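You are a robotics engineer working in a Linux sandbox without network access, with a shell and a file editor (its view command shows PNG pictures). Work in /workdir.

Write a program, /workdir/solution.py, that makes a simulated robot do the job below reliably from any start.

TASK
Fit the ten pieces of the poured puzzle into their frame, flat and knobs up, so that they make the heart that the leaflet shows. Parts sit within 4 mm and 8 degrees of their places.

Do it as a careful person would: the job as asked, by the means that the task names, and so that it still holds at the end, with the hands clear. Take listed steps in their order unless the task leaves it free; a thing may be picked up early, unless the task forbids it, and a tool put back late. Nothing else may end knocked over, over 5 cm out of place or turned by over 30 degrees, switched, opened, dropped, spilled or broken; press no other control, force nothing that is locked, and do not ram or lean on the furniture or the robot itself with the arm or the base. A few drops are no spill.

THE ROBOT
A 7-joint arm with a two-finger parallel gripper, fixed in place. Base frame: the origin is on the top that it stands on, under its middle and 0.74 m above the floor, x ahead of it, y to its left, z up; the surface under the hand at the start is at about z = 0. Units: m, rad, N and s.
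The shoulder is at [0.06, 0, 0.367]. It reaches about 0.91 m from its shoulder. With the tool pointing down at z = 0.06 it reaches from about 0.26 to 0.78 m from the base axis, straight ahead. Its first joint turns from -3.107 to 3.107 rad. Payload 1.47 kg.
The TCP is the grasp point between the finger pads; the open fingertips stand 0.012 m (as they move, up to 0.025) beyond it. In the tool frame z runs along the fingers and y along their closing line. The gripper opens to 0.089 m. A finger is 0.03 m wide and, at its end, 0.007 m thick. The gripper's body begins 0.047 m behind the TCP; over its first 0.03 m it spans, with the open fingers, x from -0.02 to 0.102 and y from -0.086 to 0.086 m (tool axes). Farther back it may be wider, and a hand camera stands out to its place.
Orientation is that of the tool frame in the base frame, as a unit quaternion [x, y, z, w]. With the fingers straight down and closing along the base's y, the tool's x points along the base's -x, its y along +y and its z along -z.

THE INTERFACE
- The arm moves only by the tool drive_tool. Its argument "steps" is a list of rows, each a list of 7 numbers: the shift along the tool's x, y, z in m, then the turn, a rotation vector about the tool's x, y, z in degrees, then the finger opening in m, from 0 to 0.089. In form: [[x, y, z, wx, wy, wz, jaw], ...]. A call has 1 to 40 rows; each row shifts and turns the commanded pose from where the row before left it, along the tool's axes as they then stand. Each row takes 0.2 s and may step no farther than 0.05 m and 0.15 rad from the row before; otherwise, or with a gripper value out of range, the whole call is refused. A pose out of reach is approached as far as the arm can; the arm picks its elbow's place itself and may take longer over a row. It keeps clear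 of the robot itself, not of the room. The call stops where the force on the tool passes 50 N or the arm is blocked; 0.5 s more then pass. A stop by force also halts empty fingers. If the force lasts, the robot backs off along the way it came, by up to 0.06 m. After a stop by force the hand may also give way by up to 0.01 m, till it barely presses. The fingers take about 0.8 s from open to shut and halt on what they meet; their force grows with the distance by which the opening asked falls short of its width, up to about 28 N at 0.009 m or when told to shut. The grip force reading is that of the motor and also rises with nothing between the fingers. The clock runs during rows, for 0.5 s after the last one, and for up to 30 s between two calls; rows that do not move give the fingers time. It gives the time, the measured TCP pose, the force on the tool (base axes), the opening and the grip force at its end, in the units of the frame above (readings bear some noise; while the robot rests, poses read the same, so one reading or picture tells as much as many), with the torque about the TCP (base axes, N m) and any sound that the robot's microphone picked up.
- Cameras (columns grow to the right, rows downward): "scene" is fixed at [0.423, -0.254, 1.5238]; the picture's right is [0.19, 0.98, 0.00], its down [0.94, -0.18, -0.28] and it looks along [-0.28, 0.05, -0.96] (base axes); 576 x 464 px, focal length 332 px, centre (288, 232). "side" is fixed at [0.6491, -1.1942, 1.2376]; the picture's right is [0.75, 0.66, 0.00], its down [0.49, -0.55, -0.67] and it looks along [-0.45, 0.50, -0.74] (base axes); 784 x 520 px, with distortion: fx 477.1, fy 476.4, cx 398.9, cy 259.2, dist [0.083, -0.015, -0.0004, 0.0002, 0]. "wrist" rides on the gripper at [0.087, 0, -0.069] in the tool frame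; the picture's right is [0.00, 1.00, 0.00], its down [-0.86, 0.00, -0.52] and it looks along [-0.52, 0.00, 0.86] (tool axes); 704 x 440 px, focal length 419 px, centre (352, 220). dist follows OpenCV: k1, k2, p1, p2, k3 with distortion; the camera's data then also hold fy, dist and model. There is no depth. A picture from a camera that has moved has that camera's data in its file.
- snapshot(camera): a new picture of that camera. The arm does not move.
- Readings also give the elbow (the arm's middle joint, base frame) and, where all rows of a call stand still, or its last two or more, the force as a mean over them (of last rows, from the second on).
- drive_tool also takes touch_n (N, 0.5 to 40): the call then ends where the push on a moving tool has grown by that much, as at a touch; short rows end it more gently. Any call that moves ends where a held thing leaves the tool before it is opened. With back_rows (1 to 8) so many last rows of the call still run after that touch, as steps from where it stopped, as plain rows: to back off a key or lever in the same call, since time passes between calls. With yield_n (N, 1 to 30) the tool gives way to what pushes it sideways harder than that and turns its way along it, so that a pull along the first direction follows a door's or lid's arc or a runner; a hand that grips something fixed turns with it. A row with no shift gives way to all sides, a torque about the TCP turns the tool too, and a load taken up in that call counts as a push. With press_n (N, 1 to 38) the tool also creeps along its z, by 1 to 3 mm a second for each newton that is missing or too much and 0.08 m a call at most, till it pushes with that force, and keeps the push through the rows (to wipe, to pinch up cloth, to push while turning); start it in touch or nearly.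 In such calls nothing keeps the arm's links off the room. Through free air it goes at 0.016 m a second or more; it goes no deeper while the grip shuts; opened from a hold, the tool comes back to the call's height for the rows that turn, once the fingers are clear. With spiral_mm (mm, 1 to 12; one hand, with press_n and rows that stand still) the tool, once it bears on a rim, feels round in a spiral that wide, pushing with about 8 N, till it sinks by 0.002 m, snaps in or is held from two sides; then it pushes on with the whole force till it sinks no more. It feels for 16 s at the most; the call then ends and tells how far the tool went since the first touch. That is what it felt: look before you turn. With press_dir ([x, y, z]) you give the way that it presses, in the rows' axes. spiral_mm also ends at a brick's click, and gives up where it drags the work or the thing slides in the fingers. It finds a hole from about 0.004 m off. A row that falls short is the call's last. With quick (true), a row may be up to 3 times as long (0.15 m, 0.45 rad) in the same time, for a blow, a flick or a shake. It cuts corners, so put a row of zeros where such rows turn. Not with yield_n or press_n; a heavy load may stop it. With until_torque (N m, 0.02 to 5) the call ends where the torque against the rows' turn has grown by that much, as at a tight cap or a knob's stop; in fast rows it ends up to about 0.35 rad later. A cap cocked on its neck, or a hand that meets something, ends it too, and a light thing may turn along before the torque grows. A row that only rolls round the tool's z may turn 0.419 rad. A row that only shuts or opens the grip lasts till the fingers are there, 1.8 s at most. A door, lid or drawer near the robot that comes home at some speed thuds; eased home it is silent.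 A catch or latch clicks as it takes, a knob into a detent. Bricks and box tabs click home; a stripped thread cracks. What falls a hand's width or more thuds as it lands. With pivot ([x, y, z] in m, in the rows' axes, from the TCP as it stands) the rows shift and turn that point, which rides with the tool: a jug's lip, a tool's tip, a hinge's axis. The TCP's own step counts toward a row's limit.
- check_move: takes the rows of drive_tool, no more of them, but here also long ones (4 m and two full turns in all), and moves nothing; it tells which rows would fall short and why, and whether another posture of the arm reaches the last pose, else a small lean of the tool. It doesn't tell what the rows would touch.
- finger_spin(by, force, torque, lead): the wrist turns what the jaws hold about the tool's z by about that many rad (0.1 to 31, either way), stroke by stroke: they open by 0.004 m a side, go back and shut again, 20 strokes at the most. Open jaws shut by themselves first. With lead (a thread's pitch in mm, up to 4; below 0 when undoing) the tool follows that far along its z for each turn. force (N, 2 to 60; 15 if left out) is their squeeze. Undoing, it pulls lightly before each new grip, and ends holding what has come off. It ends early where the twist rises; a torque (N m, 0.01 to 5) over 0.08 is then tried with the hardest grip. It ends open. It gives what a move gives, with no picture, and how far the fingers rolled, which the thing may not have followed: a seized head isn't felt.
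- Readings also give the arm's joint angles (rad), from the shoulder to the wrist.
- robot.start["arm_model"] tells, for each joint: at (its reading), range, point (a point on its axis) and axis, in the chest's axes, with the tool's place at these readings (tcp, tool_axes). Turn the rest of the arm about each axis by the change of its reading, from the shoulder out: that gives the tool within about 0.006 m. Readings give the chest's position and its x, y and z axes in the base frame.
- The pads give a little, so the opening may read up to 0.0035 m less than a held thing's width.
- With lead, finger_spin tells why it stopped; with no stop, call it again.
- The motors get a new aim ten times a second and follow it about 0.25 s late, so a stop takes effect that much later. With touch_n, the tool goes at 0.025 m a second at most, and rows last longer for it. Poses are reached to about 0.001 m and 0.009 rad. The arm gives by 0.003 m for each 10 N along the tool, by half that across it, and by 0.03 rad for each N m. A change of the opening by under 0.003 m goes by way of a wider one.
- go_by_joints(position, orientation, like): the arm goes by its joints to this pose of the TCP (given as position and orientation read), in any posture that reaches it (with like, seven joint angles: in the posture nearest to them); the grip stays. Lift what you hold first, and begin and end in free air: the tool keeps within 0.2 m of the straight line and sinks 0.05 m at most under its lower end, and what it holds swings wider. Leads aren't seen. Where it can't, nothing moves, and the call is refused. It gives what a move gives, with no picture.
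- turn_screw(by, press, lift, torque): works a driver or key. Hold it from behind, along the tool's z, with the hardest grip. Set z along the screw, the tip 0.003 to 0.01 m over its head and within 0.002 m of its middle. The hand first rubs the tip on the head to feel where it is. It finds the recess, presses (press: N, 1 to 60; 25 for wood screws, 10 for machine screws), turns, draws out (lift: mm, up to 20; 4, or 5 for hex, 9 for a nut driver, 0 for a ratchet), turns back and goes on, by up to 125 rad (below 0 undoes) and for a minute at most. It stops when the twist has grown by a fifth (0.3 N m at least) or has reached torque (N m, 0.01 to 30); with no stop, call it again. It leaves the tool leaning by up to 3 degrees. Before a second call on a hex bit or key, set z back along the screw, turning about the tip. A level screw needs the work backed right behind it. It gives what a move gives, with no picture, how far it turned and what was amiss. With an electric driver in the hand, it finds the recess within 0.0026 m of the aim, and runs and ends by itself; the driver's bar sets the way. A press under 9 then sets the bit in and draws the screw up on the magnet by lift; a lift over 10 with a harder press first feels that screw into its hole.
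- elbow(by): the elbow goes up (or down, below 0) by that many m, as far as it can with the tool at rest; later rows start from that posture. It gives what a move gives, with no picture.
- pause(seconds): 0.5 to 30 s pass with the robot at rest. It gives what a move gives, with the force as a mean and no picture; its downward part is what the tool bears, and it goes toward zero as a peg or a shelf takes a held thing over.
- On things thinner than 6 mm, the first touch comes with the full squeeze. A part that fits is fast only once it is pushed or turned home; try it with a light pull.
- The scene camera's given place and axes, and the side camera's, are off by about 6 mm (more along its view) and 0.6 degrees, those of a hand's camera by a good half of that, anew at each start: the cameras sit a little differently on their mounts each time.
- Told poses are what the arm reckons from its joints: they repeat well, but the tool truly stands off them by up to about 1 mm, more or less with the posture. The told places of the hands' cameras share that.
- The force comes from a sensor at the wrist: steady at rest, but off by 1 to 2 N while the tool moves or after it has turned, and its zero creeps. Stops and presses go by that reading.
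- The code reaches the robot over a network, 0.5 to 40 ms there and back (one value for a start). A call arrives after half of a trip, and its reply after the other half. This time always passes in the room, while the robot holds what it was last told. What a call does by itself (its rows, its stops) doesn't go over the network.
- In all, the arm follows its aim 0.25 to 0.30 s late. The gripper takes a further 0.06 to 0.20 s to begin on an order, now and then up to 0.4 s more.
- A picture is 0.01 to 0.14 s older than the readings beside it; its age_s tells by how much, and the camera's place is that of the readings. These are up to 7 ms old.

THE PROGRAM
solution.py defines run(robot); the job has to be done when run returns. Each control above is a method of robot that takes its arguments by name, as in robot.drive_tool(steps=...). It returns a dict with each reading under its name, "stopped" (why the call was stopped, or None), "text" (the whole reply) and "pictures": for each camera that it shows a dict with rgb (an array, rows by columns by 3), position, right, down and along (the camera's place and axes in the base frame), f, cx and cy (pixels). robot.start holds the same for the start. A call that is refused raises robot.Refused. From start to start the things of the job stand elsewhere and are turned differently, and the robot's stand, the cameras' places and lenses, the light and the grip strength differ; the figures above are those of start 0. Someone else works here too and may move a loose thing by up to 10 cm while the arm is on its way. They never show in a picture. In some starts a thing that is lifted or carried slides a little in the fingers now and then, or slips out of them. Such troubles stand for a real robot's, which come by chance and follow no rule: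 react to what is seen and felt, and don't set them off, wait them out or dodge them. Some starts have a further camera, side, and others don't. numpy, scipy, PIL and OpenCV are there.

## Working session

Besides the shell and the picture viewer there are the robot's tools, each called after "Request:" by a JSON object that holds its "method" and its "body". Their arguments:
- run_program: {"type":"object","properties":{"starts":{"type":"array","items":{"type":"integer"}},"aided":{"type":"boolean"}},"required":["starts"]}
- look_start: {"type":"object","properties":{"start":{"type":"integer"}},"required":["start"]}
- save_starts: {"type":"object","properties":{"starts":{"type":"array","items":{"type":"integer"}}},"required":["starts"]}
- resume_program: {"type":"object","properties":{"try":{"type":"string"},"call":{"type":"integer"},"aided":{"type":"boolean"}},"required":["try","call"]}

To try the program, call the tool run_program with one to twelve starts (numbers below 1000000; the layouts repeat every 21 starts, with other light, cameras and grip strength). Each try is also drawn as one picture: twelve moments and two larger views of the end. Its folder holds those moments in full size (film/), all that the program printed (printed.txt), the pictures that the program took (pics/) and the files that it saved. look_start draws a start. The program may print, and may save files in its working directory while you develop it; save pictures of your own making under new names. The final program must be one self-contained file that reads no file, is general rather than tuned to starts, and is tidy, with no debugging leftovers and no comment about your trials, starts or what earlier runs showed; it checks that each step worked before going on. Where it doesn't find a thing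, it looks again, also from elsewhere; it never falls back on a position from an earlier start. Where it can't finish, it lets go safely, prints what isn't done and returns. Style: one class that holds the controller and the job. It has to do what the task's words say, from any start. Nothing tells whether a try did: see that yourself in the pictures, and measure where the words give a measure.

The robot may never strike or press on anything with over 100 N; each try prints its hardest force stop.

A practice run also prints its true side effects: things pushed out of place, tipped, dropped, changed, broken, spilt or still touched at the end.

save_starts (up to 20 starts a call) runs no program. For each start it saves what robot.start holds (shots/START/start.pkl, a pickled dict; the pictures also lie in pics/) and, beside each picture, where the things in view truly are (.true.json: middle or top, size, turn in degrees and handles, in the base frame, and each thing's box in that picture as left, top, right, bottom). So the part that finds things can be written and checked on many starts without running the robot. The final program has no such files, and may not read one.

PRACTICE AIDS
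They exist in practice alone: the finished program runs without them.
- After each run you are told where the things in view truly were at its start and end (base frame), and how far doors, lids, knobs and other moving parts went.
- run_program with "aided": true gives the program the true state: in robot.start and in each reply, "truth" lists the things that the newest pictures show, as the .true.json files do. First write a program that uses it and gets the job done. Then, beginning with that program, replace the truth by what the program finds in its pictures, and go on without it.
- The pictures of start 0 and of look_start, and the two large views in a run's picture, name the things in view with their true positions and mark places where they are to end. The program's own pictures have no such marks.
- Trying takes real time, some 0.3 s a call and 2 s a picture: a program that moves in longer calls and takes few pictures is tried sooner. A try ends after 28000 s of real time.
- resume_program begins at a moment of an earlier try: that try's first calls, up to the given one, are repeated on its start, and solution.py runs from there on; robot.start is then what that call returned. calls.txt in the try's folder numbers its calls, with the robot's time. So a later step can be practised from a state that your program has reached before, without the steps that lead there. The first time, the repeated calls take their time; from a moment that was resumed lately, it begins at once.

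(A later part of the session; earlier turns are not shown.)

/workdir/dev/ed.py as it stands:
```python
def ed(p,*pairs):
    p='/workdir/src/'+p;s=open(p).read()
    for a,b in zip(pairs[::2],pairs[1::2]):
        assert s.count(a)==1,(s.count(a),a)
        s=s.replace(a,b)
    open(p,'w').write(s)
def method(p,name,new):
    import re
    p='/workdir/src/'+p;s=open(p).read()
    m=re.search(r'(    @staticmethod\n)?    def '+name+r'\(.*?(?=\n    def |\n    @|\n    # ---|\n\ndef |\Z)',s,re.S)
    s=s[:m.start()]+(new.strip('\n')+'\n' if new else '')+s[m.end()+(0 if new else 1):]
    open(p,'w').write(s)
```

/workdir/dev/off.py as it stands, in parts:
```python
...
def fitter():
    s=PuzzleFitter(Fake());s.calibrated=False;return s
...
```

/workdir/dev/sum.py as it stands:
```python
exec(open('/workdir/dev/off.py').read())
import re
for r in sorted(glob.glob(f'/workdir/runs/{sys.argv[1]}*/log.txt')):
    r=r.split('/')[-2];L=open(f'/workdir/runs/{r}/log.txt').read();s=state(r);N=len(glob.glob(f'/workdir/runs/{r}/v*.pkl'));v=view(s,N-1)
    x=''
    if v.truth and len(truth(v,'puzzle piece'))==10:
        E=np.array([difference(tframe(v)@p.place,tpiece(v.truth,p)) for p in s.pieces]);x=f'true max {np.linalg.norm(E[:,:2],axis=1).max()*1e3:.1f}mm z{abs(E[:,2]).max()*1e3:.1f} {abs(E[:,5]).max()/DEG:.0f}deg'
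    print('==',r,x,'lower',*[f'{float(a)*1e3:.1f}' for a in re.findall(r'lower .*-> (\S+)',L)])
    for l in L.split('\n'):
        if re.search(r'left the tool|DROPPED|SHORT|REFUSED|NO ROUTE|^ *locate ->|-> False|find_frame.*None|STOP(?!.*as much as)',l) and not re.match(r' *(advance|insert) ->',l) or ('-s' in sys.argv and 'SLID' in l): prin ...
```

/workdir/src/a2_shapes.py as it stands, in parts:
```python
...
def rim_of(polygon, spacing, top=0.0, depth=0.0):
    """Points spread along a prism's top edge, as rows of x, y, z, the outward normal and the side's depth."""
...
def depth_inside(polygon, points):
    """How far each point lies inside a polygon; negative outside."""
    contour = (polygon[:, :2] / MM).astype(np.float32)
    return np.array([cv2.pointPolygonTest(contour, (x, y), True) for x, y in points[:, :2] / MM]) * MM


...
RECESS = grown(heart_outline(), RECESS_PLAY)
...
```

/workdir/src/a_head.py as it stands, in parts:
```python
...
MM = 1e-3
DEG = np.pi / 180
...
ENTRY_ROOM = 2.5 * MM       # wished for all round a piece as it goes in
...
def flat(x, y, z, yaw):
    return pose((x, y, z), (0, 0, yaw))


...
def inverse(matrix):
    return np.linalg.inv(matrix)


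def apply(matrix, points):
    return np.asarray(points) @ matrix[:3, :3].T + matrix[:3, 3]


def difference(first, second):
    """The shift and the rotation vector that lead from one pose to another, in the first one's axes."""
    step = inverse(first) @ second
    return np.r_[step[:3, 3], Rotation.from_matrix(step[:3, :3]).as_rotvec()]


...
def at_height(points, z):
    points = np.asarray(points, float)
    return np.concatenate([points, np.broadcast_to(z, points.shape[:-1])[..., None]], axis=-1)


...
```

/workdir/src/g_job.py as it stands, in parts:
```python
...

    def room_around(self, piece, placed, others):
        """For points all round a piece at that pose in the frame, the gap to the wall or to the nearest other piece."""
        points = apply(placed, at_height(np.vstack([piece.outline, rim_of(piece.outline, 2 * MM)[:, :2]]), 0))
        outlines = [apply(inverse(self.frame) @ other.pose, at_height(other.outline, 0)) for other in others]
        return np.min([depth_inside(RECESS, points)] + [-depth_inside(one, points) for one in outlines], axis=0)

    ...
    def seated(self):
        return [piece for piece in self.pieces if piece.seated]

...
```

```bash
cd /workdir && cat src/d_survey.py src/e_pieces.py src/f_look.py
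```

```text
    # ------------------------------------------------------------------ what lies where

    def set_balance(self, views):
        """The gains that make the commonest bright colour, the table's, a grey."""
        colours = np.concatenate([cv2.blur(view.rgb, (3, 3))[view.clear > 0][::7] for view in views]) + 5
        tints = np.log(colours[:, ::2] / colours[:, 1:2])
        counts, ticks, _ = np.histogram2d(*tints.T, bins=100, range=[(-0.5, 0.5)] * 2, weights=colours[:, 1] ** 2)
        red, blue = np.unravel_index(cv2.GaussianBlur(counts, (0, 0), 2).argmax(), counts.shape)
        self.balance = np.exp([-ticks[red:red + 2].mean(), 0, -ticks[blue:blue + 2].mean()]).astype(np.float32)

    def materials(self, view):
        """For each pixel, whether it shows teal paint, light wood and bare table."""
        if view.materials is None:
            red, green, blue = cv2.split(np.log((cv2.blur(view.rgb, (3, 3)) + 5) * self.balance))
            red, blue, bright = red - green, blue - green, green > np.log(25)
            teal = (red < -0.2) & (blue > -0.3) & (blue < 0.22)
            wood = (red > 0.08) & (blue < -0.1) & (red < 0.08 - 0.5 * blue)
            table = (np.abs(red) < 0.06) & (np.abs(blue + 0.05) < 0.13)
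            view.materials = np.dstack([teal & bright, wood & bright, table & bright]).astype(np.float32)
        return view.materials

    def materials_at(self, views, masks, points):
        """The share of the views that show each material at the points, and whether any view shows them."""
        total, count = 0, 0
        for view, mask in zip(views, masks):
            pixels = project(view, points)
            seen = sample(mask, pixels)[..., None]
            total, count = total + seen * sample(self.materials(view), pixels), count + seen
        return total / np.maximum(count, 1), count[..., 0] > 0.5

    def find_leaflet(self, views):
        """The pose at which the leaflet's pictures explain the colours best; None if there is none."""
        points = grid(LEAFLET_SIZE[0] / 2, 8 * MM).reshape(-1, 2) + (0, 0.12)
        expected = np.zeros((len(points), 3))
        for middle, half, filled in LEAFLET_PICTURES_MM:
            local = (points / MM - middle) / half
            expected[np.abs(local).max(axis=1) < 1.25, TABLE] = 1
            expected[np.abs(local).max(axis=1) < 1] = np.eye(3)[WOOD]
            expected[filled & (depth_inside(RECESS, local * FRAME_HALF) > 0)] = np.eye(3)[TEAL]
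        known = expected.any(axis=1)
        slope = pose(turn=(LEAFLET_SLOPE, 0, 0))
        points, expected = apply(slope, at_height(points[known], 0)), expected[known] / expected.sum(axis=0) / 3
        masks = [view.clear for view in views]

        def agreement(places, every=1):
            placed = np.array([apply(flat(x, y, 0, yaw), points[::every]) for x, y, yaw in places])
            return every * np.sum(self.materials_at(views, masks, placed)[0] * expected[::every], axis=(1, 2))

        places = []
        for middle, _, _ in LEAFLET_PICTURES_MM[1:]:
            heart = apply(slope, (*middle, 0)) * MM
            for spot, turn in product(self.teal_spots(views, masks, heart[2], 0.0015), np.arange(-70, 71, 7) * DEG):
                yaw = bearing_of(spot) - np.pi / 2 + turn
                places.append((*(spot - apply(flat(0, 0, 0, yaw), heart))[:2], yaw))
        if not places:
            return None
        starts = np.array(places)[np.argsort(-agreement(places, 5))[:3]]
        simplex = np.vstack([np.zeros(3), np.diag([0.01, 0.01, 0.06])])
        best = min((minimize(lambda place: -agreement([place])[0], start, method="Nelder-Mead",
                             options={"initial_simplex": start + simplex, "maxfev": 70}) for start in starts),
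                   key=lambda result: result.fun)
        self.dbg = -best.fun
        return flat(*best.x[:2], 0, best.x[2]) if -best.fun > 0.5 else None

    def teal_spots(self, views, masks, height, least_area):
        """The middles of the patches of teal that the views show on a level plane, the largest first."""
        step = 4 * MM
        points = at_height(grid(SEARCH_REACH, step) + SHOULDER, height)
        teal = (self.materials_at(views, masks, points)[0][..., TEAL] > 0.3).astype(np.uint8)
        _, _, boxes, middles = cv2.connectedComponentsWithStats(cv2.morphologyEx(teal, cv2.MORPH_CLOSE, np.ones((3, 3))))
        areas = boxes[1:, cv2.CC_STAT_AREA] * step ** 2
        spots = at_height(points[0, 0, :2] + middles[1:] * step, height)
        return [spots[index] for index in np.argsort(-areas)
                if areas[index] > least_area and reach_of(spots[index]) < SEARCH_REACH]

    def find_frame(self, views):
        """The best fit of the frame's edges, tried where the views show a wooden square with no wood around it."""
        step = 6 * MM
        points = at_height(grid(SEARCH_REACH, step) + SHOULDER, FRAME_TOP)
        shares, seen = self.materials_at(views, [self.unblocked(view) for view in views], points)
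        wooden = (seen * (2 * (shares[..., WOOD] + shares[..., TEAL]) - 1)).astype(np.float32)
        squares = []
        for yaw in np.arange(0, 90, 5) * DEG:
            extent = np.abs(apply(flat(0, 0, 0, -yaw), at_height(grid(0.19, step), 0))).max(axis=2) / FRAME_HALF.mean()
            response = cv2.filter2D(wooden, -1, (2.0 * (extent < 1) - (extent < 1.2)).astype(np.float32))
            squares.append((response.max(), *points.reshape(-1, 3)[response.argmax()], yaw))
        _, *middle, yaw = max(squares)
        corners = apply(flat(*middle, yaw), at_height(grid(0.1, 0.02), 0))
        view = max(views, key=lambda one: sample(one.clear, project(one, corners)).sum())
        fits = [self.fit_frame(view, flat(*middle, yaw + quarter * np.pi / 2), WIDE_SPANS, LOOSE) for quarter in range(4)]
        self.dbg = [round(f.score, 2) for f in fits]
        best = max(fits, key=lambda fit: fit.score)
        return level(best.pose, FRAME_TOP) if best.score > FRAME_MATCH else None

    def find_table(self, views):
        """Points well inside the table, with nothing near them but, perhaps, the puzzle."""
        points = at_height(grid(SEARCH_REACH, 0.01) + SHOULDER, 0)
        shares, _ = self.materials_at(views, [self.unblocked(view) for view in views], points)
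        puzzle = cv2.dilate(shares[..., TEAL].astype(np.float32), np.ones((7, 7))) > 0.3
        puzzle |= np.all(np.abs(apply(inverse(self.frame), points)[..., :2]) < FRAME_HALF + 0.03, axis=2)
        room = cv2.distanceTransform(((shares[..., TABLE] > 0.4) | puzzle).astype(np.uint8), cv2.DIST_L2, 5) * 0.01
        return at_height(points[::2, ::2, :2][room[::2, ::2] > 0.08], THICKNESS)

    # ------------------------------------------------------------------ the pieces

    def fit_piece(self, view, piece, guess, spans, leeway):
        """Fit a piece's outline to the edges; hue counts for more than brightness, which shadows change too."""
        opponents = np.array([[1, -1, 0], [0.5, 0.5, -1], [0.1, 0.1, 0.1]], np.float32) * self.balance
        rim = np.vstack([rim_of(piece.outline, MM, depth=THICKNESS), KNOB_RIM])
        return self.fit_rim(view, cv2.transform(view.rgb, opponents), self.unblocked(view), rim, guess, spans, leeway)

    def name_piece(self, view, spot):
        """The fit of each piece's outline to the thing that lies on the table at the spot, the best first."""
        points = at_height(grid(0.075, MM) + spot[:2], THICKNESS)
        shares, seen = self.materials_at([view], [self.unblocked(view)], points)
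        off_frame = np.any(np.abs(apply(inverse(self.frame), points)[..., :2]) > FRAME_HALF, axis=2)
        paint = (seen * (1 - 2 * np.maximum(shares[..., TABLE], ~off_frame)) + shares[..., TEAL]).astype(np.float32)
        eye = view.camera[:3, 3] - spot
        foot = eye[:2] * THICKNESS / (eye[2] + THICKNESS)
        yaws, guesses = np.arange(0, 360, 5) * DEG, []
        for piece in self.pieces:
            overlaps = []
            for yaw in yaws:
                outline = piece.outline @ flat(0, 0, 0, yaw)[:2, :2].T
                stamp = np.zeros((101, 101), np.float32)
                corners = (np.vstack([outline, outline + foot]) / MM + 50) * 16
                cv2.fillConvexPoly(stamp, cv2.convexHull(corners.astype(np.int32)), 1, shift=4)
                _, overlap, _, (column, row) = cv2.minMaxLoc(cv2.matchTemplate(paint, stamp, cv2.TM_CCORR))
                overlaps.append((overlap, *points[row + 50, column + 50], yaw))
            peaks = [here for before, here, after in zip(overlaps[-1:] + overlaps, overlaps, overlaps[1:] + overlaps[:1])
                     if here == max(before, here, after)]
            guesses += [(overlap, piece, flat(*place)) for overlap, *place in peaks]
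        guesses.sort(key=lambda guess: -guess[0])
        fits = []
        for overlap, piece, guess in guesses[:12]:
            fit = self.fit_piece(view, piece, guess, (8, 4, 3, 2), LYING)
            fits.append(SimpleNamespace(piece=piece, pose=fit.pose, score=fit.score + 2 * (overlap / guesses[0][0] - 1), edges=fit.edges, raw=fit.score, ov=overlap / guesses[0][0]))
        return sorted(fits, key=lambda one: -one.score)

    @staticmethod
    def tones_at(view, pixels):
        """Two hues and the brightness, on a scale on which a shadow changes little but the brightness."""
        mix = np.array([[1, -1, 0], [0, 1, -1], [0.1, 0.3, 0.2]], np.float32)
        return cv2.transform(np.log(sample(view.rgb, pixels) + 20), mix)

    def face_of(self, view, piece, placed):
        """The marbling of a piece at that pose, as if seen from straight above, and a mask of where it shows."""
        mask = view.clear.copy()
        blank(mask, project(view, apply(placed, KNOB)))
        pixels = project(view, apply(placed, piece.face))
        return self.tones_at(view, pixels), piece.inside * (sample(mask, pixels) > 0.99)

    def compare_marbling(self, view, piece, marbling, placed, grain):
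        """How well the picture shows the marbling on a piece at that pose, and the normal equations for a better pose."""
        tones, mask = self.face_of(view, piece, placed)
        mask = mask * marbling[1]
        shown = mask > 0
        if shown.sum() < 0.1 * piece.inside.sum():
            return 0.0, np.zeros((6, 6)), np.zeros(6)
        found, known = pattern(tones, mask, grain), pattern(marbling[0], mask, grain)
        by_y, by_x = (slope[shown] for slope in np.gradient((found + known) / 2, FACE_STEP, axis=(0, 1)))
        points = piece.face[shown]
        rays = points - apply(inverse(placed), view.camera[:3, 3])
        by_shift = np.stack([by_x, by_y, -(by_x * rays[:, :1] + by_y * rays[:, 1:2]) / rays[:, 2:]], axis=-1)
        slopes = np.concatenate([by_shift, np.cross(points[:, None], by_shift)], axis=-1)
        misses = (found - known)[shown]
        weights = 1 / (1 + np.sum(misses ** 2, axis=1) / 0.3) / grain ** 2
        weighted = (slopes * weights[:, None, None]).reshape(-1, 6).T
        likeness = np.corrcoef(found[shown].ravel(), known[shown].ravel())[0, 1]
        return np.nan_to_num(likeness), weighted @ slopes.reshape(-1, 6), weighted @ misses.ravel()

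    def follow_marbling(self, views, piece, marbling, guess, leeway, grains=(4, 4, 4, 2, 2, 1.2, 1.2)):
        """Move a piece's pose till the pictures show the marbling on its face, from coarse detail to fine."""
        scaled = np.zeros(6)
        for grain in grains:
            placed = nudged(guess, scaled * leeway)
            scores, squares, pulls = zip(*(self.compare_marbling(view, piece, marbling, placed, grain) for view in views))
            scaled -= np.linalg.solve(sum(squares) * np.outer(leeway, leeway) + np.eye(6), sum(pulls) * leeway + scaled)
        return SimpleNamespace(pose=nudged(guess, scaled * leeway), score=np.mean(scores))

    def search_marbling(self, view, piece, middle, radius):
        """The best fit of a piece's marbling around a point, at any turn, on the table or on the frame."""
        step, size = 3 * FACE_STEP, 71
        known = pattern(*piece.marbling, 3) * piece.marbling[1][..., None]
        stamps = {}
        for yaw in np.arange(0, 360, 8) * DEG:
            local = grid(size // 2 * step, step) @ flat(0, 0, 0, yaw)[:2, :2]
            stamps[yaw] = sample(known, (local - piece.face[0, 0, :2]) / FACE_STEP)
        guesses = []
        for height in (THICKNESS, FRAME_TOP + 5 * MM, FRAME_TOP + 20 * MM):
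            points = at_height(grid(radius + size // 2 * step, step) + middle[:2], height)
            pixels = project(view, points)
            teal = sample(self.materials(view), pixels)[..., TEAL]
            mask = sample(view.clear, pixels) * cv2.dilate(teal, np.ones((15, 15)))
            mask *= 1 - 0.95 * cv2.morphologyEx(sample(self.materials(view), pixels)[..., TABLE], cv2.MORPH_OPEN, np.ones((9, 9)))
            found = pattern(self.tones_at(view, pixels), mask, 1) * mask[..., None]
            for yaw, stamp in stamps.items():
                _, match, _, (column, row) = cv2.minMaxLoc(cv2.matchTemplate(found, stamp, cv2.TM_CCORR))
                guesses.append((match, *points[row + size // 2, column + size // 2], yaw))
        fits = [self.follow_marbling([view], piece, piece.marbling, flat(*guess[1:]), TUMBLED) for guess in sorted(guesses)[-8:]]
        return max(fits, key=lambda fit: fit.score)

    # ------------------------------------------------------------------ looking for things

    def survey(self):
        """Pictures of the whole table, from two rings of places that differ from one survey to the next."""
        self.surveys += 1
        shift = 13 * (self.surveys % 3 - 1)
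        far = [(bearing, 0.45, 46) for bearing in np.arange(-105, 96, 40) + shift]
        near = [(bearing, 0.36, 12) for bearing in np.arange(-85, 76, 40) + shift]
        stations = far + near[::-1] if bearing_of(self.aim[:3, 3]) < 0 else far[::-1] + near
        return [self.snap() for bearing, reach, lean in stations
                if self.travel(self.from_station([bearing * DEG, reach, SURVEY_HEIGHT, 0, -lean * DEG, 0]))]

    def looks(self, point, distance, count=3):
        """Pictures of a point from above, each from another side, for as long as the caller wants more."""
        above = np.interp(distance, (CLOSE, OVERVIEW), (16, 7)) * DEG
        blockers = [(np.eye(4), *corners) for corners in STAND_BOXES] + self.tall_obstacles()
        used = []
        for length, (turn, lean) in product((distance, distance + 0.05, distance + 0.1), LOOK_TURNS_AND_LEANS):
            hand = hand_pose((0, 0, 0), bearing_of(point) + turn * DEG, lean * DEG)
            hand[:3, 3] = point - apply(hand @ CAMERA_MOUNT, (0, -length * np.sin(above), length * np.cos(above)))
            eye = apply(hand, CAMERA_PLACE)
            if any(np.linalg.norm((eye - point) / length - ray) < 0.21 for ray in used):
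                continue
            if hand[2, 3] < point[2] + 0.075 or self.distances(np.linspace(point, eye, 20), blockers).min() < 0.025:
                continue
            if self.feasible(hand, self.jaw) and self.travel(hand):
                used.append((eye - point) / length)
                yield self.snap()
                if len(used) == count:
                    return

    def explore(self):
        """Find the leaflet and the frame, calibrate the camera on the frame, and get to know the pieces."""
        views = []
        for _ in range(3):
            fresh = self.survey()
            views += fresh
            if not fresh:
                continue
            self.set_balance(views)
            self.leaflet = self.find_leaflet(views)
            self.frame = self.find_frame(fresh)
            if self.leaflet is not None and self.frame is not None and self.calibrate():
                break
        else:
            raise RuntimeError("the frame or the leaflet was not found")
        for view in views:
            view.camera = view.hand @ CAMERA_MOUNT @ self.mount_error
        self.table_spots = self.find_table(views)
        self.visit_spots(fresh)

    def calibrate(self):
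        views, fits = [], []
        for view in self.looks(self.frame[:3, 3], OVERVIEW, count=4):
            fit = self.fit_frame(view, self.frame, WIDE_SPANS, LOOSE)
            if fit.score > FRAME_MATCH:
                views.append(view)
                fits.append(fit)
        if len(views) >= 3:
            self.solve_mount(views, fits)
        return self.calibrated

    def visit_spots(self, views):
        """Have a close look at each patch of teal in the views that no known piece accounts for."""
        for spot in self.teal_spots(views, [self.unblocked(view) for view in views], THICKNESS, 0.00015):
            known = [piece for piece in self.pieces if piece.pose is not None]
            if len(known) == len(self.pieces):
                return
            if any(depth_inside(piece.outline, apply(inverse(piece.pose), [spot]))[0] > -4 * MM for piece in known):
                continue
            for view in self.looks(spot, CLOSE):
                if self.recognise(view, spot):
                    break

    def recognise(self, view, spot):
        """Tell which piece lies at the spot, and note its pose and its marbling."""
        best, second, *_ = self.name_piece(view, spot)
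        if best.score < OUTLINE_MATCH or best.score < second.score + 0.12 or best.piece.seated:
            return False
        piece = best.piece
        piece.pose = level(best.pose, THICKNESS)
        teal = sample(self.materials(view), project(view, apply(best.pose, piece.face[piece.inside > 0])))[:, TEAL].mean()
        if piece.marbling is None or teal > piece.teal:
            piece.marbling, piece.teal = self.face_of(view, piece, best.pose), teal
        return piece.teal > GLARE_FREE

    def move_frame(self, frame):
        """Take up a new pose of the frame; the pieces in it go along."""
        for piece in self.seated():
            piece.pose = frame @ inverse(self.frame) @ piece.pose
        self.frame = frame

    def track_frame(self, view):
        """Measure the frame near where it was. False if it is not there."""
        fit = self.fit_frame(view, level(self.frame, FRAME_TOP), NEAR_SPANS, STEADY)
        if fit.score > FRAME_MATCH:
            self.move_frame(fit.pose)
        return fit.score > FRAME_MATCH

    def frame_views(self):
        """Pictures of the whole frame, which is measured in each and looked for if it has gone."""
        for _ in range(3):
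            found = False
            for view in self.looks(self.frame[:3, 3], OVERVIEW):
                if self.track_frame(view):
                    found = True
                    yield view
                elif (frame := self.find_frame([view])) is not None:
                    self.move_frame(frame)
                    break
            else:
                if found:
                    return
                if (frame := self.find_frame(self.survey())) is not None:
                    self.move_frame(frame)
        raise RuntimeError("the frame was lost from sight")

    def misplacement(self, piece):
        """How far a piece is from its place, as a share of what is allowed."""
        error = difference(self.frame @ piece.place, piece.pose)
        return max(np.linalg.norm(error[:2]) / PLACE_SHIFT, abs(error[5]) / PLACE_TURN)

    def check_seat(self, view, piece):
        """Measure a piece in the frame. True if it lies flat in its place."""
        guess = self.frame @ level(inverse(self.frame) @ piece.pose, piece.place[2, 3])
        fit = self.follow_marbling([view], piece, piece.marbling, guess, LYING)
        if fit.score < MARBLING_MATCH:
            return False
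        piece.pose = fit.pose
        free = self.follow_marbling([view], piece, piece.marbling, fit.pose, HELD, grains=(2, 1.2, 1.2))
        return self.misplacement(piece) < 1 and (tilt_of(free.pose) < 4 * DEG or free.score < fit.score + 0.03)

    def inspect(self):
        """Look at the frame and check that all pieces fitted so far still lie in their places."""
        doubtful = self.seated()
        for view in self.frame_views():
            doubtful = [piece for piece in doubtful if not self.check_seat(view, piece)]
            if not doubtful:
                return
        for piece in doubtful:
            self.locate(piece)

    def measure_closely(self, piece, near):
        """Find a piece close to a point and take its whole pose, tilt included, from two sides."""
        views, fit = [], None
        for view in self.looks(near, CLOSE, count=4):
            single = self.search_marbling(view, piece, near, 0.03)
            if single.score > MARBLING_MATCH:
                views.append(view)
                fit = self.follow_marbling(views, piece, piece.marbling, single.pose, TUMBLED, grains=(6, 6, 4, 4, 2, 2, 1.2, 1.2))
            if len(views) >= 2 and fit.score > MARBLING_MATCH:
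                break
        if fit is None or fit.score < MARBLING_MATCH:
            return False
        piece.pose = fit.pose
        height = min(FACE_HEIGHTS, key=lambda one: abs(fit.pose[2, 3] - one))
        lying = self.follow_marbling(views, piece, piece.marbling, level(fit.pose, fit.pose[2, 3]), LYING)
        if abs(fit.pose[2, 3] - height) < 2.5 * MM and tilt_of(fit.pose) < 6 * DEG and lying.score > fit.score - 0.03:
            piece.pose = level(lying.pose, height)
            piece.seated = height == FACE_HEIGHTS[1] and self.misplacement(piece) < 1
        return True

    def locate(self, piece):
        """Look for a piece that is not where it was: around there first, then all over the table."""
        near = None if piece.pose is None else piece.pose[:3, 3]
        piece.pose, piece.seated = None, False
        if piece.marbling is not None and near is not None:
            for view in self.looks(np.r_[near[:2], THICKNESS], OVERVIEW + 0.04):
                fit = self.search_marbling(view, piece, near, 0.15)
                if fit.score > MARBLING_MATCH and self.measure_closely(piece, fit.pose[:3, 3]):
                    return True
        views = self.survey()
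        self.visit_spots(views)
        return piece.pose is not None
```

```bash
cd /workdir && cat dev/off.py dev/ed.py dev/drop.py dev/plan.py dev/show.py
```

```text
import pickle,glob,sys,time
import numpy as np,cv2
src=''.join(open(f).read() for f in sorted(glob.glob('/workdir/src/*.py'),key=lambda f:f.replace('a_head','a1')))
exec(compile(src,'joined','exec'));open('/workdir/joined','w').write(src)
np.set_printoptions(precision=2,suppress=True,linewidth=170)
class Fake:
    class Refused(Exception): pass
    def __init__(s): s.start=pickle.load(open('/workdir/shots/0/start.pkl','rb'))
    def snapshot(s,camera): return {'pictures':{'wrist':s.d['pic']}}
def fitter():
    s=PuzzleFitter(Fake());s.calibrated=False;return s
def load(s,f):
    d=pickle.load(open(f,'rb'));s.robot.d=d;s.reading=d;v=s.snap();v.d=d;v.name=f.split('/')[-1][:-4];return v
def truth(v,name): return [t for t in v.d['truth'] if t['name']==name]
def tframe(v):
    t=truth(v,'puzzle frame')[0];return flat(*t['centre'][:2],.026,t['yaw']*DEG)
ORDER=['left outer lobe','left inner lobe','left middle','left tip','left flank','right middle','right tip','right inner lobe','right flank','right outer lobe']
def tpiece(T,p):
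    t=[t for t in T if t['name']=='puzzle piece'][ORDER.index(p.name)]
    c=(p.outline.min(0)+p.outline.max(0))/2
    return flat(*t['centre'][:2],t['centre'][2]-.004,t['yaw']*DEG)@pose((*-c,0))
def mont(ims,cols,out,w=None):
    if w: ims=[cv2.resize(i,(w,int(w*ims[0].shape[0]/ims[0].shape[1])),interpolation=cv2.INTER_AREA) for i in ims]
    ims=[np.clip(i,0,255).astype(np.uint8) for i in ims]
    while len(ims)%cols: ims.append(np.zeros_like(ims[0]))
    im=np.vstack([np.hstack(ims[i:i+cols]) for i in range(0,len(ims),cols)])
    cv2.imwrite(out,im[...,::-1] if im.ndim==3 else im)
def draw(v,fit,k=1,mask=None):
    im=v.rgb.copy()
    m=v.clear if mask is None else mask
    im[m<.5]=im[m<.5]*.7+(60,0,60)
    im=cv2.resize(im,None,fx=k,fy=k,interpolation=cv2.INTER_CUBIC)
    e=fit.edges;P=project(v,apply(fit.pose,e.points))
    for p,g,sn in zip(P,e.good,e.seen):
        if sn: cv2.circle(im,tuple(((p+.5)*k-.5).round().astype(int).tolist()),1,(0,0,255) if g else (255,0,0),-1)
    return im
R9=[f'/workdir/runs/009_start{n}' for n in (32,14,2,9,16,18,15)]
def calibrated(r,pat='frame'):
    s=fitter();F=sorted(glob.glob(r+'/0*.pkl'));V=[load(s,f) for f in F];V=[load(s,f) for f in F]
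    W=[v for v in V if pat in v.name]
    s.solve_mount(W,[s.fit_frame(v,tframe(v),(20,10,5,2.5,2),np.array([.01,.01,.01,.02,.02,.05])) for v in W])
    return s,[load(s,f) for f in F]
def tleaf(V):
    for v in V:
        for t in truth(v,'puzzle leaflet'): return flat(*t['centre'][:2],0,t['yaw']*DEG)@pose((0,-.1005,0))
def state(r):
    s=fitter();vars(s).update(pickle.load(open(f'/workdir/runs/{r}/state.pkl','rb')));s.run=r;return s
def view(s,n):
    d=pickle.load(open(f'/workdir/runs/{s.run}/v{n:03d}.pkl','rb'));v=SimpleNamespace(**d);v.rgb=v.rgb.astype(np.float32);v.clear=np.unpackbits(v.clear).reshape(440,704).astype(np.float32);v.d=d
    if v.frame is not None: s.frame=v.frame
    for p,(a,b) in zip(s.pieces,v.poses): p.pose,p.seated=a,b
    s.held=None
    if v.held: s.held=P(s,ORDER.index(v.held[0]));s.held.in_hand=v.held[1];s.held.pose=v.hand@v.held[1]
    return v
def P(s,k): return [p for p in s.pieces if p.name==ORDER[k]][0]
def lab(im,t):
    im=np.clip(im,0,255).astype(np.uint8).copy();cv2.putText(im,str(t),(5,25),0,.8,(255,0,0),2);return im
def ed(p,*pairs):
    p='/workdir/src/'+p;s=open(p).read()
    for a,b in zip(pairs[::2],pairs[1::2]):
        assert s.count(a)==1,(s.count(a),a)
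        s=s.replace(a,b)
    open(p,'w').write(s)
def method(p,name,new):
    import re
    p='/workdir/src/'+p;s=open(p).read()
    m=re.search(r'(    @staticmethod\n)?    def '+name+r'\(.*?(?=\n    def |\n    @|\n    # ---|\n\ndef |\Z)',s,re.S)
    s=s[:m.start()]+(new.strip('\n')+'\n' if new else '')+s[m.end()+(0 if new else 1):]
    open(p,'w').write(s)

_carry=PuzzleFitter.carry;_D=SimpleNamespace(rng=None,done=set())
def _c(s,placed):
    if _D.rng is None: _D.rng=np.random.default_rng(int(s.robot.start['pictures']['wrist']['rgb'].sum()))
    p=s.held
    if placed[2,3]>.02 and p.name not in _D.done:
        _D.done.add(p.name)
        way=s.route(s.aim,raised(placed,CARRY_HEIGHT-placed[2,3])@inverse(p.in_hand),2*KNOB_RADIUS)
        if way:
            near=[i for i,w in enumerate(way) if np.all(abs(apply(inverse(s.frame),w[:3,3])[:2])<FRAME_HALF+.045)]
            k=_D.rng.choice(near);way=(way+[way[-1]]*3)[:k+4]
            steps=[difference(a,b) for a,b in zip([s.aim]+way,way)]
            s.reading=s.robot.drive_tool(steps=[np.r_[x[:3],x[3:]/DEG,.03*(i>=k-1)].tolist() for i,x in enumerate(steps)]+[[0]*7]*2);s.aim=way[-1]
            _L('DROPPED',p.name,_P(way[k]));s.still_held();return None
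    return _carry(s,placed)
PuzzleFitter.carry=_c
exec(open('dev/off.py').read())
import json
def truths(n):
    best=None
    T={}
    for f in glob.glob(f'shots/{n}/pics/*.true.json'):
        t=json.load(open(f));t=t if isinstance(t,list) else t.get('things',t)
        for name in {x['name'] for x in t}:
            l=[x for x in t if x['name']==name]
            if len(l)>len(T.get(name,[])): T[name]=l
    return T
for n in map(int,sys.argv[1:]):
    T=truths(n);s=fitter();t=T['puzzle frame'][0];s.frame=flat(*t['centre'][:2],.026,t['yaw']*DEG)
    if 'puzzle leaflet' in T: t=T['puzzle leaflet'][0];s.leaflet=flat(*t['centre'][:2],0,t['yaw']*DEG)@pose((0,-.1005,0))
    R=[r for r in sorted(glob.glob('runs/*/state.pkl')) if int(r.split('start')[1].split('/')[0])%21==n]
    if R: o=state(R[-1].split('/')[1]);s.leaflet=o.leaflet;s.table_spots=o.table_spots
    else:
        g=at_height(grid(.45,.02).reshape(-1,2),THICKNESS)
        s.table_spots=apply(s.leaflet,g[(g[:,1]<-.09)]) if s.leaflet is not None else g[np.linalg.norm(g,axis=1)<.3]+(*s.frame[:2,3],0)
    for p in s.pieces: p.pose=tpiece(T['puzzle piece'],p)
    s.aim=s.from_station([0,.33,.36,0,0,0]);out=[]
    def drive(*t,**k):
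        if t: s.aim=t[-1]
        s.reading={'stopped':None,'opening':.012 if s.jaw==0 else s.jaw,'position':s.aim[:3,3]};return True
    def travel(t):
        w=s.route(s.aim,t,s.jaw)
        if w is None: out.append('NOROUTE');return False
        return drive(t)
    def pick(p,g):
        s.jaw=JAW_READY if s.feasible(p.pose@g,JAW_READY+4*MM) else JAW_RELEASE
        if not travel(withdrawn(p.pose@g,APPROACH)): return False
        st=s.to_station(p.pose@g)
        if abs(st[4:]).max()>.01: out.append(f'p{ORDER.index(p.name)}(r{st[1]:.2f} y{st[3]/DEG:.0f} p{st[4]/DEG:.0f} room{s.hand_room(p.pose@g,s.jaw)[1]*1e3:.0f})')
        s.held=p;p.in_hand=inverse(g);s.jaw=0;drive(withdrawn(p.pose@g,CARRY_HEIGHT-THICKNESS));return s.still_held()
    def insert():
        p=s.held
        if s.carry(s.frame@p.place) is None: out.append('NOCARRY');return False
        p.pose=s.frame@p.place;drive(p.pose@inverse(p.in_hand));s.let_go();p.seated=True;return True
    s.drive,s.travel,s.pick,s.insert=drive,travel,pick,insert;s.snap=lambda:1;s.follow_held=lambda v:True
    t0=time.time()
    for p in s.pieces:
        k=len(list(s.looks(p.pose[:3,3],CLOSE,2)))
        if k<2: out.append(f'LOOKS{k}')
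    for p in s.pieces:
        for k in range(3):
            if not s.advance(p): out.append(f'FAIL p{ORDER.index(p.name)} {p.pose[:2,3]}');break
            next(s.looks(s.frame[:3,3],OVERVIEW))
            if p.seated: break
    print(n,round(time.time()-t0),*out,flush=True)
exec(open('/workdir/dev/off.py').read())
s=state(sys.argv[1]);N=[int(x) for x in sys.argv[2:]]
mont([lab(view(s,n).rgb,n) for n in N],3 if len(N)>4 else 2,'/workdir/v/m1.png',600 if len(N)>4 else 704)
```

```bash
cd /workdir && grep -n -B12 -A30 "STOP.*blocked" runs/014_start1/log.txt | cut -c1-260; sed -n 128,134p runs/014_start1/calls.txt | cut -c1-400; grep -l blocked runs/*/log.txt
```

```text
99-  insert -> True 
100-advance -> True 
101-inspect @call127
102-  fit_frame #42 s=1.00 [-0.34 -0.08 -0.04 -0.03  2.51 -0.89]
103-  check_seat #42 <p3> -> True [-0.26 -1.22 -0.09  0.42 -0.34  1.37]
104-  check_seat #42 <p6> -> True [ 0.18 -1.1  -0.53 -0.54  0.64  3.64]
105-  check_seat #42 <p4> -> True [-0.59  0.2  -0.54  0.35 -0.5  -3.81]
106-inspect -> None 
107-crowder_of <p8> -> None 
108-in_the_way <p8> -> None 
109-advance <p8> @call130
110-  pick <p8> (0.0 0.0 27.0 y45.0 t0.0) @call130
111:    STOP call131 stopped in row 15: the arm was blocked (arm near the robot's body); the commanded pose is now the measured one [0.2118, 0.1789, 0.0865] [0.2, 0.1, -0.4] 0.0275
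112-  pick -> False 
113-advance -> False 
114-locate <p8> @call131
115-  search_marbling #43 <p8> [187.95 191.13   8.  ] 0.1500 -> (187.1 189.5 4.3 y-45.6 t0.7)s=0.86 
116-  measure_closely <p8> [187.07 189.54   4.31] @call134
117-    search_marbling #44 <p8> [187.07 189.54   4.31] 0.0300 -> (187.5 191.1 7.9 y-45.4 t0.3)s=0.93 
118-    follow_marbling [#44] <p8> s=0.93 [-0.   -0.    0.01 -0.42  0.26  0.01]
119-    search_marbling #45 <p8> [187.07 189.54   4.31] 0.0300 -> (187.8 191.0 7.5 y-45.4 t0.2)s=0.92 
120-    follow_marbling [#44 #45] <p8> s=0.92 [-0.19 -0.03  0.14 -0.3   6.09 -0.39]
121-    follow_marbling [#44 #45] <p8> s=0.92 [ 0.    0.    0.01 -0.71  0.72  0.21]
122-  measure_closely -> True (187.6 191.1 8.0 y-45.4 t0.0)
123-locate -> True (187.6 191.1 8.0 y-45.4 t0.0)
124-inspect @call140
125-  fit_frame #46 s=1.00 [-0.12  0.02 -0.06 -0.07  2.86  0.09]
126-  check_seat #46 <p3> -> True [-0.26 -1.25 -0.15  0.65 -0.15  1.46]
127-  check_seat #46 <p6> -> True [ 0.22 -1.05 -0.49 -0.14  0.66  4.99]
128-  check_seat #46 <p4> -> True [-0.64  0.2  -0.64  0.36 -0.39 -4.01]
129-inspect -> None 
130-crowder_of <p8> -> None 
131-in_the_way <p8> -> None 
132-advance <p8> @call143
133-  pick <p8> (0.0 0.0 27.0 y75.0 t0.0) @call143
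134-    follow_marbling [#47] <p8> s=0.94 [ 0.49 -0.13  0.16 -0.18  0.14 -0.45]
135-    fit_piece #47 <p8> s=0.88 [ 0.06 -0.07 -0.41  0.95  0.09  0.92]
136-    fit_piece #48 <p8> s=0.85 [-0.03 -0.32 -0.03  0.16  0.02  2.03]
137-  pick -> True [-0.73  0.05 26.42]
138-  insert @call151
139-    follow_held #49 -> True [0.9  0.83 0.83 0.83 0.05 0.75] 
140-    fit_frame #49 s=1.00 [ 0.34  0.02  0.03 -0.91  1.83 -0.3 ]
141-    roomiest_pose <p8> (58.9 -1.5 2.0 y0.0 t0.0) 0.0025 -> (58.0 0.1 2.0 y1.0 t0.0) [-0.86  1.61  0.    0.    0.   16.94] room 2.48
128 234.1 s drive_tool
129 235.6 s go_by_joints
130 235.6 s snapshot
131 239.9 s drive_tool
132 243.7 s drive_tool
133 244.8 s go_by_joints
134 244.8 s snapshot
runs/014_start1/log.txt
```

```bash
cd /workdir && python3 dev/sum.py 014 | cut -c1-220; du -sh runs; df -h . | tail -1
```

```text
== 014_start1 true max 1.8mm z0.0 1deg lower -0.1 -0.7 -1.0 -0.7 0.3 -0.7 0.4 2.2 -0.0 -0.9
    STOP call131 stopped in row 15: the arm was blocked (arm near the robot's body); the commanded pose is now the measured one [0.2118, 0.1789, 0.0865] [0.2, 0.1, -0.4] 0.0275
    pick -> False 
   locate -> True (187.6 191.1 8.0 y-45.4 t0.0)
    pick -> False 
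   locate -> True (152.3 -272.3 8.0 y170.6 t0.0)
== 014_start12 true max 1.4mm z0.0 1deg lower 1.0 0.2 -0.7 -0.7 -0.6 -0.9 -0.0 0.0 -0.3 1.1 -0.5 0.3
== 014_start13 true max 2.1mm z0.0 1deg lower 1.2 -0.2 0.0 0.0 0.0 0.3 -0.5 0.1 0.5 -0.0 1.0 0.3
== 014_start14 true max 421.4mm z20.0 164deg lower -0.8 -0.7 -0.8 -0.7 -1.7 -0.1 -2.2 -0.2 -0.7 -0.3 -0.1 -0.7 -0.0 -0.6 -0.1 -0.9 0.6 -0.7 -0.2 -0.8 -1.2
    STOP call105 stopped in row 9: the held thing left the tool; the commanded pose is now the measured one [0.4232, -0.0818, 0.0934] [-0.7, 0.1, -0.3] 0.0
   locate -> True (467.9 -86.2 31.1 y-48.2 t7.1)
    pick -> False 
   locate -> True (701.4 -298.2 8.0 y144.9 t0.0)
== 014_start15 true max 2.3mm z0.0 1deg lower -0.4 -0.8 -1.0 -0.1 -0.7 -0.6 -0.9 0.2 -0.1 1.5 0.2 -0.6
== 014_start16 true max 1.5mm z0.0 1deg lower 0.9 -1.4 -0.7 -1.2 -0.3 0.4 0.1 0.9 0.6 0.3 -0.9 -0.2
== 014_start18 true max 1.9mm z0.0 1deg lower -0.5 0.0 -0.2 -0.8 0.6 -0.6 -0.6 -0.8 -0.0 0.2 -0.1 1.8 -0.1
    pick -> False 
   locate -> True (602.4 -453.1 8.0 y-103.9 t0.0)
== 014_start19 true max 2.1mm z0.0 1deg lower 1.1 -0.2 -0.2 0.3 0.1 -0.1 -0.8 0.9 0.8 0.7 -0.2 0.4
== 014_start20 true max 2.7mm z0.0 1deg lower -0.0 -0.8 0.1 0.1 -0.0 0.0 -0.4 0.6 -0.2 0.7 -1.0
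== 014_start8 true max 2.6mm z0.0 1deg lower 0.7 -0.9 -0.1 0.6 0.3 0.4 -0.6 0.4 0.3 -0.5 -0.3
4.7G	runs
/dev/vda        252G  6.6G   75G   9% /
```

```bash
cd /workdir && cp -r src src_bak14 && cat > /tmp/e1.py <<'EOF'
exec(open('/workdir/dev/ed.py').read())
method('g_job.py','room_around','''
    def gaps_around(self, piece, placed, others):
        """For a piece at that pose in the frame, the gaps from points all round it to the wall (first row) and to
        each of the others, which count as lying in their places while they are not yet fitted."""
        points = apply(placed, at_height(np.vstack([piece.outline, rim_of(piece.outline, 2 * MM)[:, :2]]), 0))
        outlines = [apply(inverse(self.frame) @ other.pose if other.seated else other.place, at_height(other.outline, 0))
                    for other in others]
        return np.array([depth_inside(RECESS, points)] + [-depth_inside(one, points) for one in outlines])
''')
method('g_job.py','roomiest_pose','''
    def roomiest_pose(self, piece, to_solids, to_empty_places):
        """The pose near its place at which a piece best keeps these gaps to the wall and the fitted pieces, and to
        the places that are still empty."""
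        others = [other for other in self.pieces if other is not piece]
        wanted = np.array([to_solids] + [to_solids if other.seated else to_empty_places for other in others])

        def changed(change):
            return piece.place @ flat(*change[:2] * MM, 0, change[2] * 2 * DEG)

        def cost(change):
            lack = np.max(wanted[:, None] - self.gaps_around(piece, changed(change), others), axis=0, initial=0)
            return np.sqrt(np.sum((lack / MM) ** 4)) + 0.02 * change @ change

        options = {"initial_simplex": np.vstack([np.zeros(3), 0.5 * np.eye(3)]), "xatol": 0.02, "fatol": 1e-3}
        return changed(minimize(cost, np.zeros(3), method="Nelder-Mead", options=options).x)
''')
EOF
python3 /tmp/e1.py && cat > /tmp/t1.py <<'EOF'
exec(open('/workdir/dev/off.py').read())
for a,b in ((1.27,1.27),(.6,1.8),(.6,2.0),(.5,2.3),(.8,2.0)):
    s=fitter();s.frame=flat(.4,0,.026,0);print(a,b);t=time.time()
    for p in s.pieces:
        e=s.roomiest_pose(p,ENTRY_ROOM,-1);r=s.gaps_around(p,e,s.seated()).min()
        g=s.roomiest_pose(p,a*MM,b*MM);r2=s.gaps_around(p,g,s.seated()).min();p.pose=s.frame@g;p.seated=True
        print('  ',p.name,difference(p.place,e)[[0,1,5]]*1e3,round(r*1e3,2),difference(p.place,g)[[0,1,5]]*1e3,round(r2*1e3,2))
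    print(time.time()-t)
EOF
python3 /tmp/t1.py
```

```text
1.27 1.27
   left tip [0.65 1.11 0.11] 2.49 [0.02 0.02 0.13] 1.27
   right tip [1.2  2.93 0.01] 2.47 [-0.01  0.03  0.27] 1.27
   left flank [ 0.34  1.87 -3.62] 2.47 [0.02 0.01 0.02] 1.27
   right flank [-0.61  2.25 26.62] 2.43 [-0.02  0.02  0.26] 1.27
   right middle [ -1.21   2.51 -17.39] 2.45 [-0.    0.01  0.13] 1.28
   left middle [-1.16  3.62 -0.11] 2.46 [0. 0. 0.] 1.28
   left outer lobe [  0.67   0.84 -19.25] 0.81 [ 0.02 -0.   -0.15] 1.26
   right outer lobe [ -4.75   3.68 165.27] 1.31 [-0.02 -0.01  0.58] 1.26
   left inner lobe [ 0.1  -0.05 -0.42] 1.21 [ 0.01 -0.02  0.02] 1.26
   right inner lobe [-0.01 -0.03 -0.08] 1.26 [-0.01 -0.02  0.1 ] 1.26
3.394298553466797
0.6 1.8
   left tip [0.65 1.11 0.11] 2.49 [-0.36 -0.74  0.08] 0.47
   right tip [0.82 2.57 0.2 ] 2.48 [-0.21 -0.5  -0.84] 1.02
   left flank [ 0.57  1.56 -1.57] 2.48 [-0.16 -0.65  0.22] 0.68
   right flank [-0.8   1.71 18.14] 2.45 [ 0.4  -0.55 -0.21] 0.58
   right middle [-0.47  1.77 -0.42] 2.45 [ 0.51 -0.57  0.24] 1.18
   left middle [-0.67  2.07  0.15] 2.48 [ 0.17 -1.33 31.21] 0.55
   left outer lobe [  0.86   0.61 -20.26] 1.01 [-0.4  -0.3   0.05] 0.76
   right outer lobe [ -4.41   3.03 142.69] 1.6 [ 0.5  -0.03 -0.15] 0.76
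   left inner lobe [ 0.24 -0.52  1.7 ] 1.25 [-0.5 -0.  -0.4] 0.97
   right inner lobe [ 0.07 -0.31 -1.96] 1.46 [0. 0. 0.] 1.25
4.361074686050415
0.6 2.0
   left tip [0.65 1.11 0.11] 2.49 [-0.42 -0.86 -0.1 ] 0.34
   right tip [0.76 2.51 0.16] 2.48 [-0.3  -0.69 -0.12] 0.97
   left flank [ 0.61  1.49 -0.53] 2.48 [-0.18 -0.83  0.37] 0.53
   right flank [-0.87  1.5  14.79] 2.46 [ 0.48 -0.66 -1.48] 0.44
   right middle [-0.4   1.58 -1.6 ] 2.47 [ 0.7  -0.79  0.09] 1.03
   left middle [-0.48  1.61 -0.06] 2.48 [ 0.21 -1.61 37.29] 0.42
   left outer lobe [  0.86   0.48 -17.89] 1.07 [-0.52 -0.47  0.44] 0.59
   right outer lobe [ -4.17   2.75 133.89] 1.7 [ 0.67 -0.2  -0.44] 0.58
   left inner lobe [ 0.17 -0.61  2.53] 1.32 [-0.69  0.   -0.39] 0.86
   right inner lobe [ 0.12 -0.41 -1.94] 1.56 [0. 0. 0.] 1.25
4.398583889007568
0.5 2.3
   left tip [0.65 1.11 0.11] 2.49 [-0.55 -1.11  0.28] 0.07
   right tip [0.64 2.39 0.45] 2.47 [-0.42 -0.98  0.15] 0.85
   left flank [ 0.54  1.41 -5.58] 2.47 [-0.21 -1.11  0.29] 0.31
   right flank [-0.99  1.18  9.7 ] 2.45 [ 0.61 -0.87 -2.13] 0.2
   right middle [-0.3   1.2  -2.33] 2.49 [ 1.01 -1.13  0.  ] 0.82
   left middle [-0.18  0.89 -0.06] 2.49 [ 0.28 -2.09 48.04] 0.17
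   left outer lobe [  0.88   0.3  -12.91] 1.18 [-0.52 -1.01  5.99] 0.43
   right outer lobe [ -3.76   2.26 117.11] 1.86 [ 0.9  -0.72 -5.44] 0.4
   left inner lobe [ 0.05 -0.77  4.87] 1.47 [-0.99  0.   -0.53] 0.69
   right inner lobe [ 0.26 -0.55 -4.3 ] 1.7 [0. 0. 0.] 1.25
4.250622034072876
0.8 2.0
   left tip [0.65 1.11 0.11] 2.49 [-0.36 -0.72  0.18] 0.48
   right tip [0.82 2.57 0.12] 2.48 [-0.31 -0.68  0.07] 0.98
   left flank [ 0.55  1.58 -1.76] 2.49 [-0.12 -0.74  0.22] 0.63
   right flank [-0.87  1.48 14.54] 2.45 [ 0.4  -0.57 -1.56] 0.56
   right middle [ -1.15   1.73 -21.02] 2.47 [ 0.7  -0.81  0.38] 0.92
   left middle [-0.48  1.77  0.06] 2.48 [ 0.19 -1.38 31.31] 0.55
   left outer lobe [  0.85   0.52 -17.57] 1.04 [-0.3  -0.85  7.71] 0.73
   right outer lobe [ -4.32   2.92 141.03] 1.74 [ 0.61 -0.71 -6.4 ] 0.7
   left inner lobe [ 0.07 -0.59  5.86] 1.4 [-0.7   0.01 -0.23] 0.86
   right inner lobe [ 0.17 -0.41 -3.93] 1.55 [0. 0. 0.] 1.25
4.004634618759155
```

```bash
cd /workdir && cat > /tmp/e1.py <<'EOF'
exec(open('/workdir/dev/ed.py').read())
ed('g_job.py','''            lack = np.max(wanted[:, None] - self.gaps_around(piece, changed(change), others), axis=0, initial=0)
            return np.sqrt(np.sum((lack / MM) ** 4)) + 0.02 * change @ change
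''','''            lack = np.maximum(wanted - self.gaps_around(piece, changed(change), others), 0) / MM
            return np.sum(lack ** 2 + lack ** 4) + 0.1 * change @ change
''')
method('g_job.py','gaps_around','''
    def gaps_around(self, piece, placed, others):
        """The gaps from a piece at that pose in the frame to the wall and to each of the others, or to its place."""
        points = apply(placed, at_height(np.vstack([piece.outline, rim_of(piece.outline, 2 * MM)[:, :2]]), 0))
        poses = [inverse(self.frame) @ other.pose if other.seated else other.place for other in others]
        return np.array([depth_inside(RECESS, points).min()] + [
            -depth_inside(other.outline, apply(inverse(one), points)).max() for other, one in zip(others, poses)])
''')
EOF
python3 /tmp/e1.py && sed -i 's/for a,b in .*/for a,b in ((1.27,1.27),(.7,1.8),(.7,2.0),(.9,2.0)):/' /tmp/t1.py && python3 /tmp/t1.py
```

```text
1.27 1.27
   left tip [ 0.63  0.95 -0.04] 2.37 [0.01 0.01 0.12] 1.26
   right tip [0.93 2.31 0.09] 2.22 [-0.01  0.02 -0.07] 1.27
   left flank [ 0.37  1.69 -0.66] 2.36 [0.02 0.01 0.03] 1.27
   right flank [-0.54  1.97 23.75] 2.28 [-0.02  0.02  0.27] 1.27
   right middle [ -1.19   2.31 -19.54] 2.3 [0. 0. 0.] 1.27
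   left middle [-0.86  2.63 -0.  ] 2.14 [0. 0. 0.] 1.28
   left outer lobe [-0.1   0.08  0.  ] 1.12 [ 0.02 -0.02  0.46] 1.26
   right outer lobe [0.01 0.04 0.31] 1.22 [-0.01 -0.02  0.13] 1.26
   left inner lobe [0.03 0.1  0.  ] 1.15 [ 0.   -0.02 -0.01] 1.26
   right inner lobe [0.12 0.06 0.  ] 1.17 [-0.01 -0.03  0.01] 1.27
3.5986990928649902
0.7 1.8
   left tip [ 0.63  0.95 -0.04] 2.37 [-0.34 -0.66 -0.01] 0.54
   right tip [0.63 2.05 0.02] 2.26 [-0.21 -0.46  0.03] 1.07
   left flank [ 0.4   1.46 -5.9 ] 2.38 [-0.14 -0.59  0.04] 0.73
   right flank [-0.72  1.52 16.26] 2.33 [ 0.36 -0.48 -0.  ] 0.66
   right middle [-0.41  1.7   0.08] 2.34 [ 0.46 -0.5  -0.  ] 1.19
   left middle [-0.51  1.56 -0.01] 2.26 [ 0.06 -1.07 19.84] 0.78
   left outer lobe [ 0.02 -0.   -0.26] 1.27 [-0.37 -0.26  0.01] 0.8
   right outer lobe [-0.11 -0.07  0.66] 1.35 [ 0.46 -0.06  0.02] 0.79
   left inner lobe [-0.01 -0.16  0.05] 1.38 [-0.45 -0.01 -0.04] 1.01
   right inner lobe [ 0.14 -0.22 -0.01] 1.45 [0. 0. 0.] 1.25
3.842172861099243
0.7 2.0
   left tip [ 0.63  0.95 -0.04] 2.37 [-0.42 -0.82 -0.01] 0.37
   right tip [ 0.56  1.97 -0.02] 2.25 [-0.29 -0.65  0.02] 1.0
   left flank [ 0.47  1.39 -4.58] 2.38 [-0.13 -0.79  0.06] 0.6
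   right flank [-0.78  1.35 13.8 ] 2.34 [ 0.43 -0.61  0.02] 0.51
   right middle [-0.39  1.49  0.03] 2.35 [ 0.62 -0.71 -0.  ] 1.1
   left middle [-0.38  1.27  0.  ] 2.3 [ 0.09 -1.39 24.98] 0.62
   left outer lobe [ 0.11 -0.03 -0.21] 1.34 [-0.47 -0.39  0.03] 0.66
   right outer lobe [-0.21 -0.12  1.24] 1.42 [ 0.59 -0.13  0.  ] 0.66
   left inner lobe [-0.01 -0.27  0.05] 1.46 [-0.63  0.    0.05] 0.9
   right inner lobe [ 0.14 -0.32  0.  ] 1.54 [0. 0. 0.] 1.25
4.008152723312378
0.9 2.0
   left tip [ 0.63  0.95 -0.04] 2.37 [-0.37 -0.71 -0.  ] 0.49
   right tip [0.6  2.02 0.  ] 2.25 [-0.28 -0.65 -0.01] 0.99
   left flank [ 0.4   1.44 -6.  ] 2.37 [-0.06 -0.73  0.03] 0.69
   right flank [-0.77  1.35 13.8 ] 2.33 [ 0.36 -0.53  0.01] 0.62
   right middle [-0.44  1.63 -0.02] 2.33 [ 0.62 -0.71  0.04] 1.01
   left middle [-0.38  1.4   0.08] 2.3 [ 0.08 -1.18 19.82] 0.75
   left outer lobe [ 0.09 -0.02 -0.28] 1.32 [-0.3  -0.48  0.06] 0.77
   right outer lobe [-0.17 -0.1   0.86] 1.39 [ 0.47 -0.26 -0.12] 0.77
   left inner lobe [-0.01 -0.22  0.07] 1.43 [-0.64  0.   -0.05] 0.9
   right inner lobe [ 0.12 -0.3  -0.12] 1.53 [0. 0. 0.] 1.25
3.8116185665130615
```

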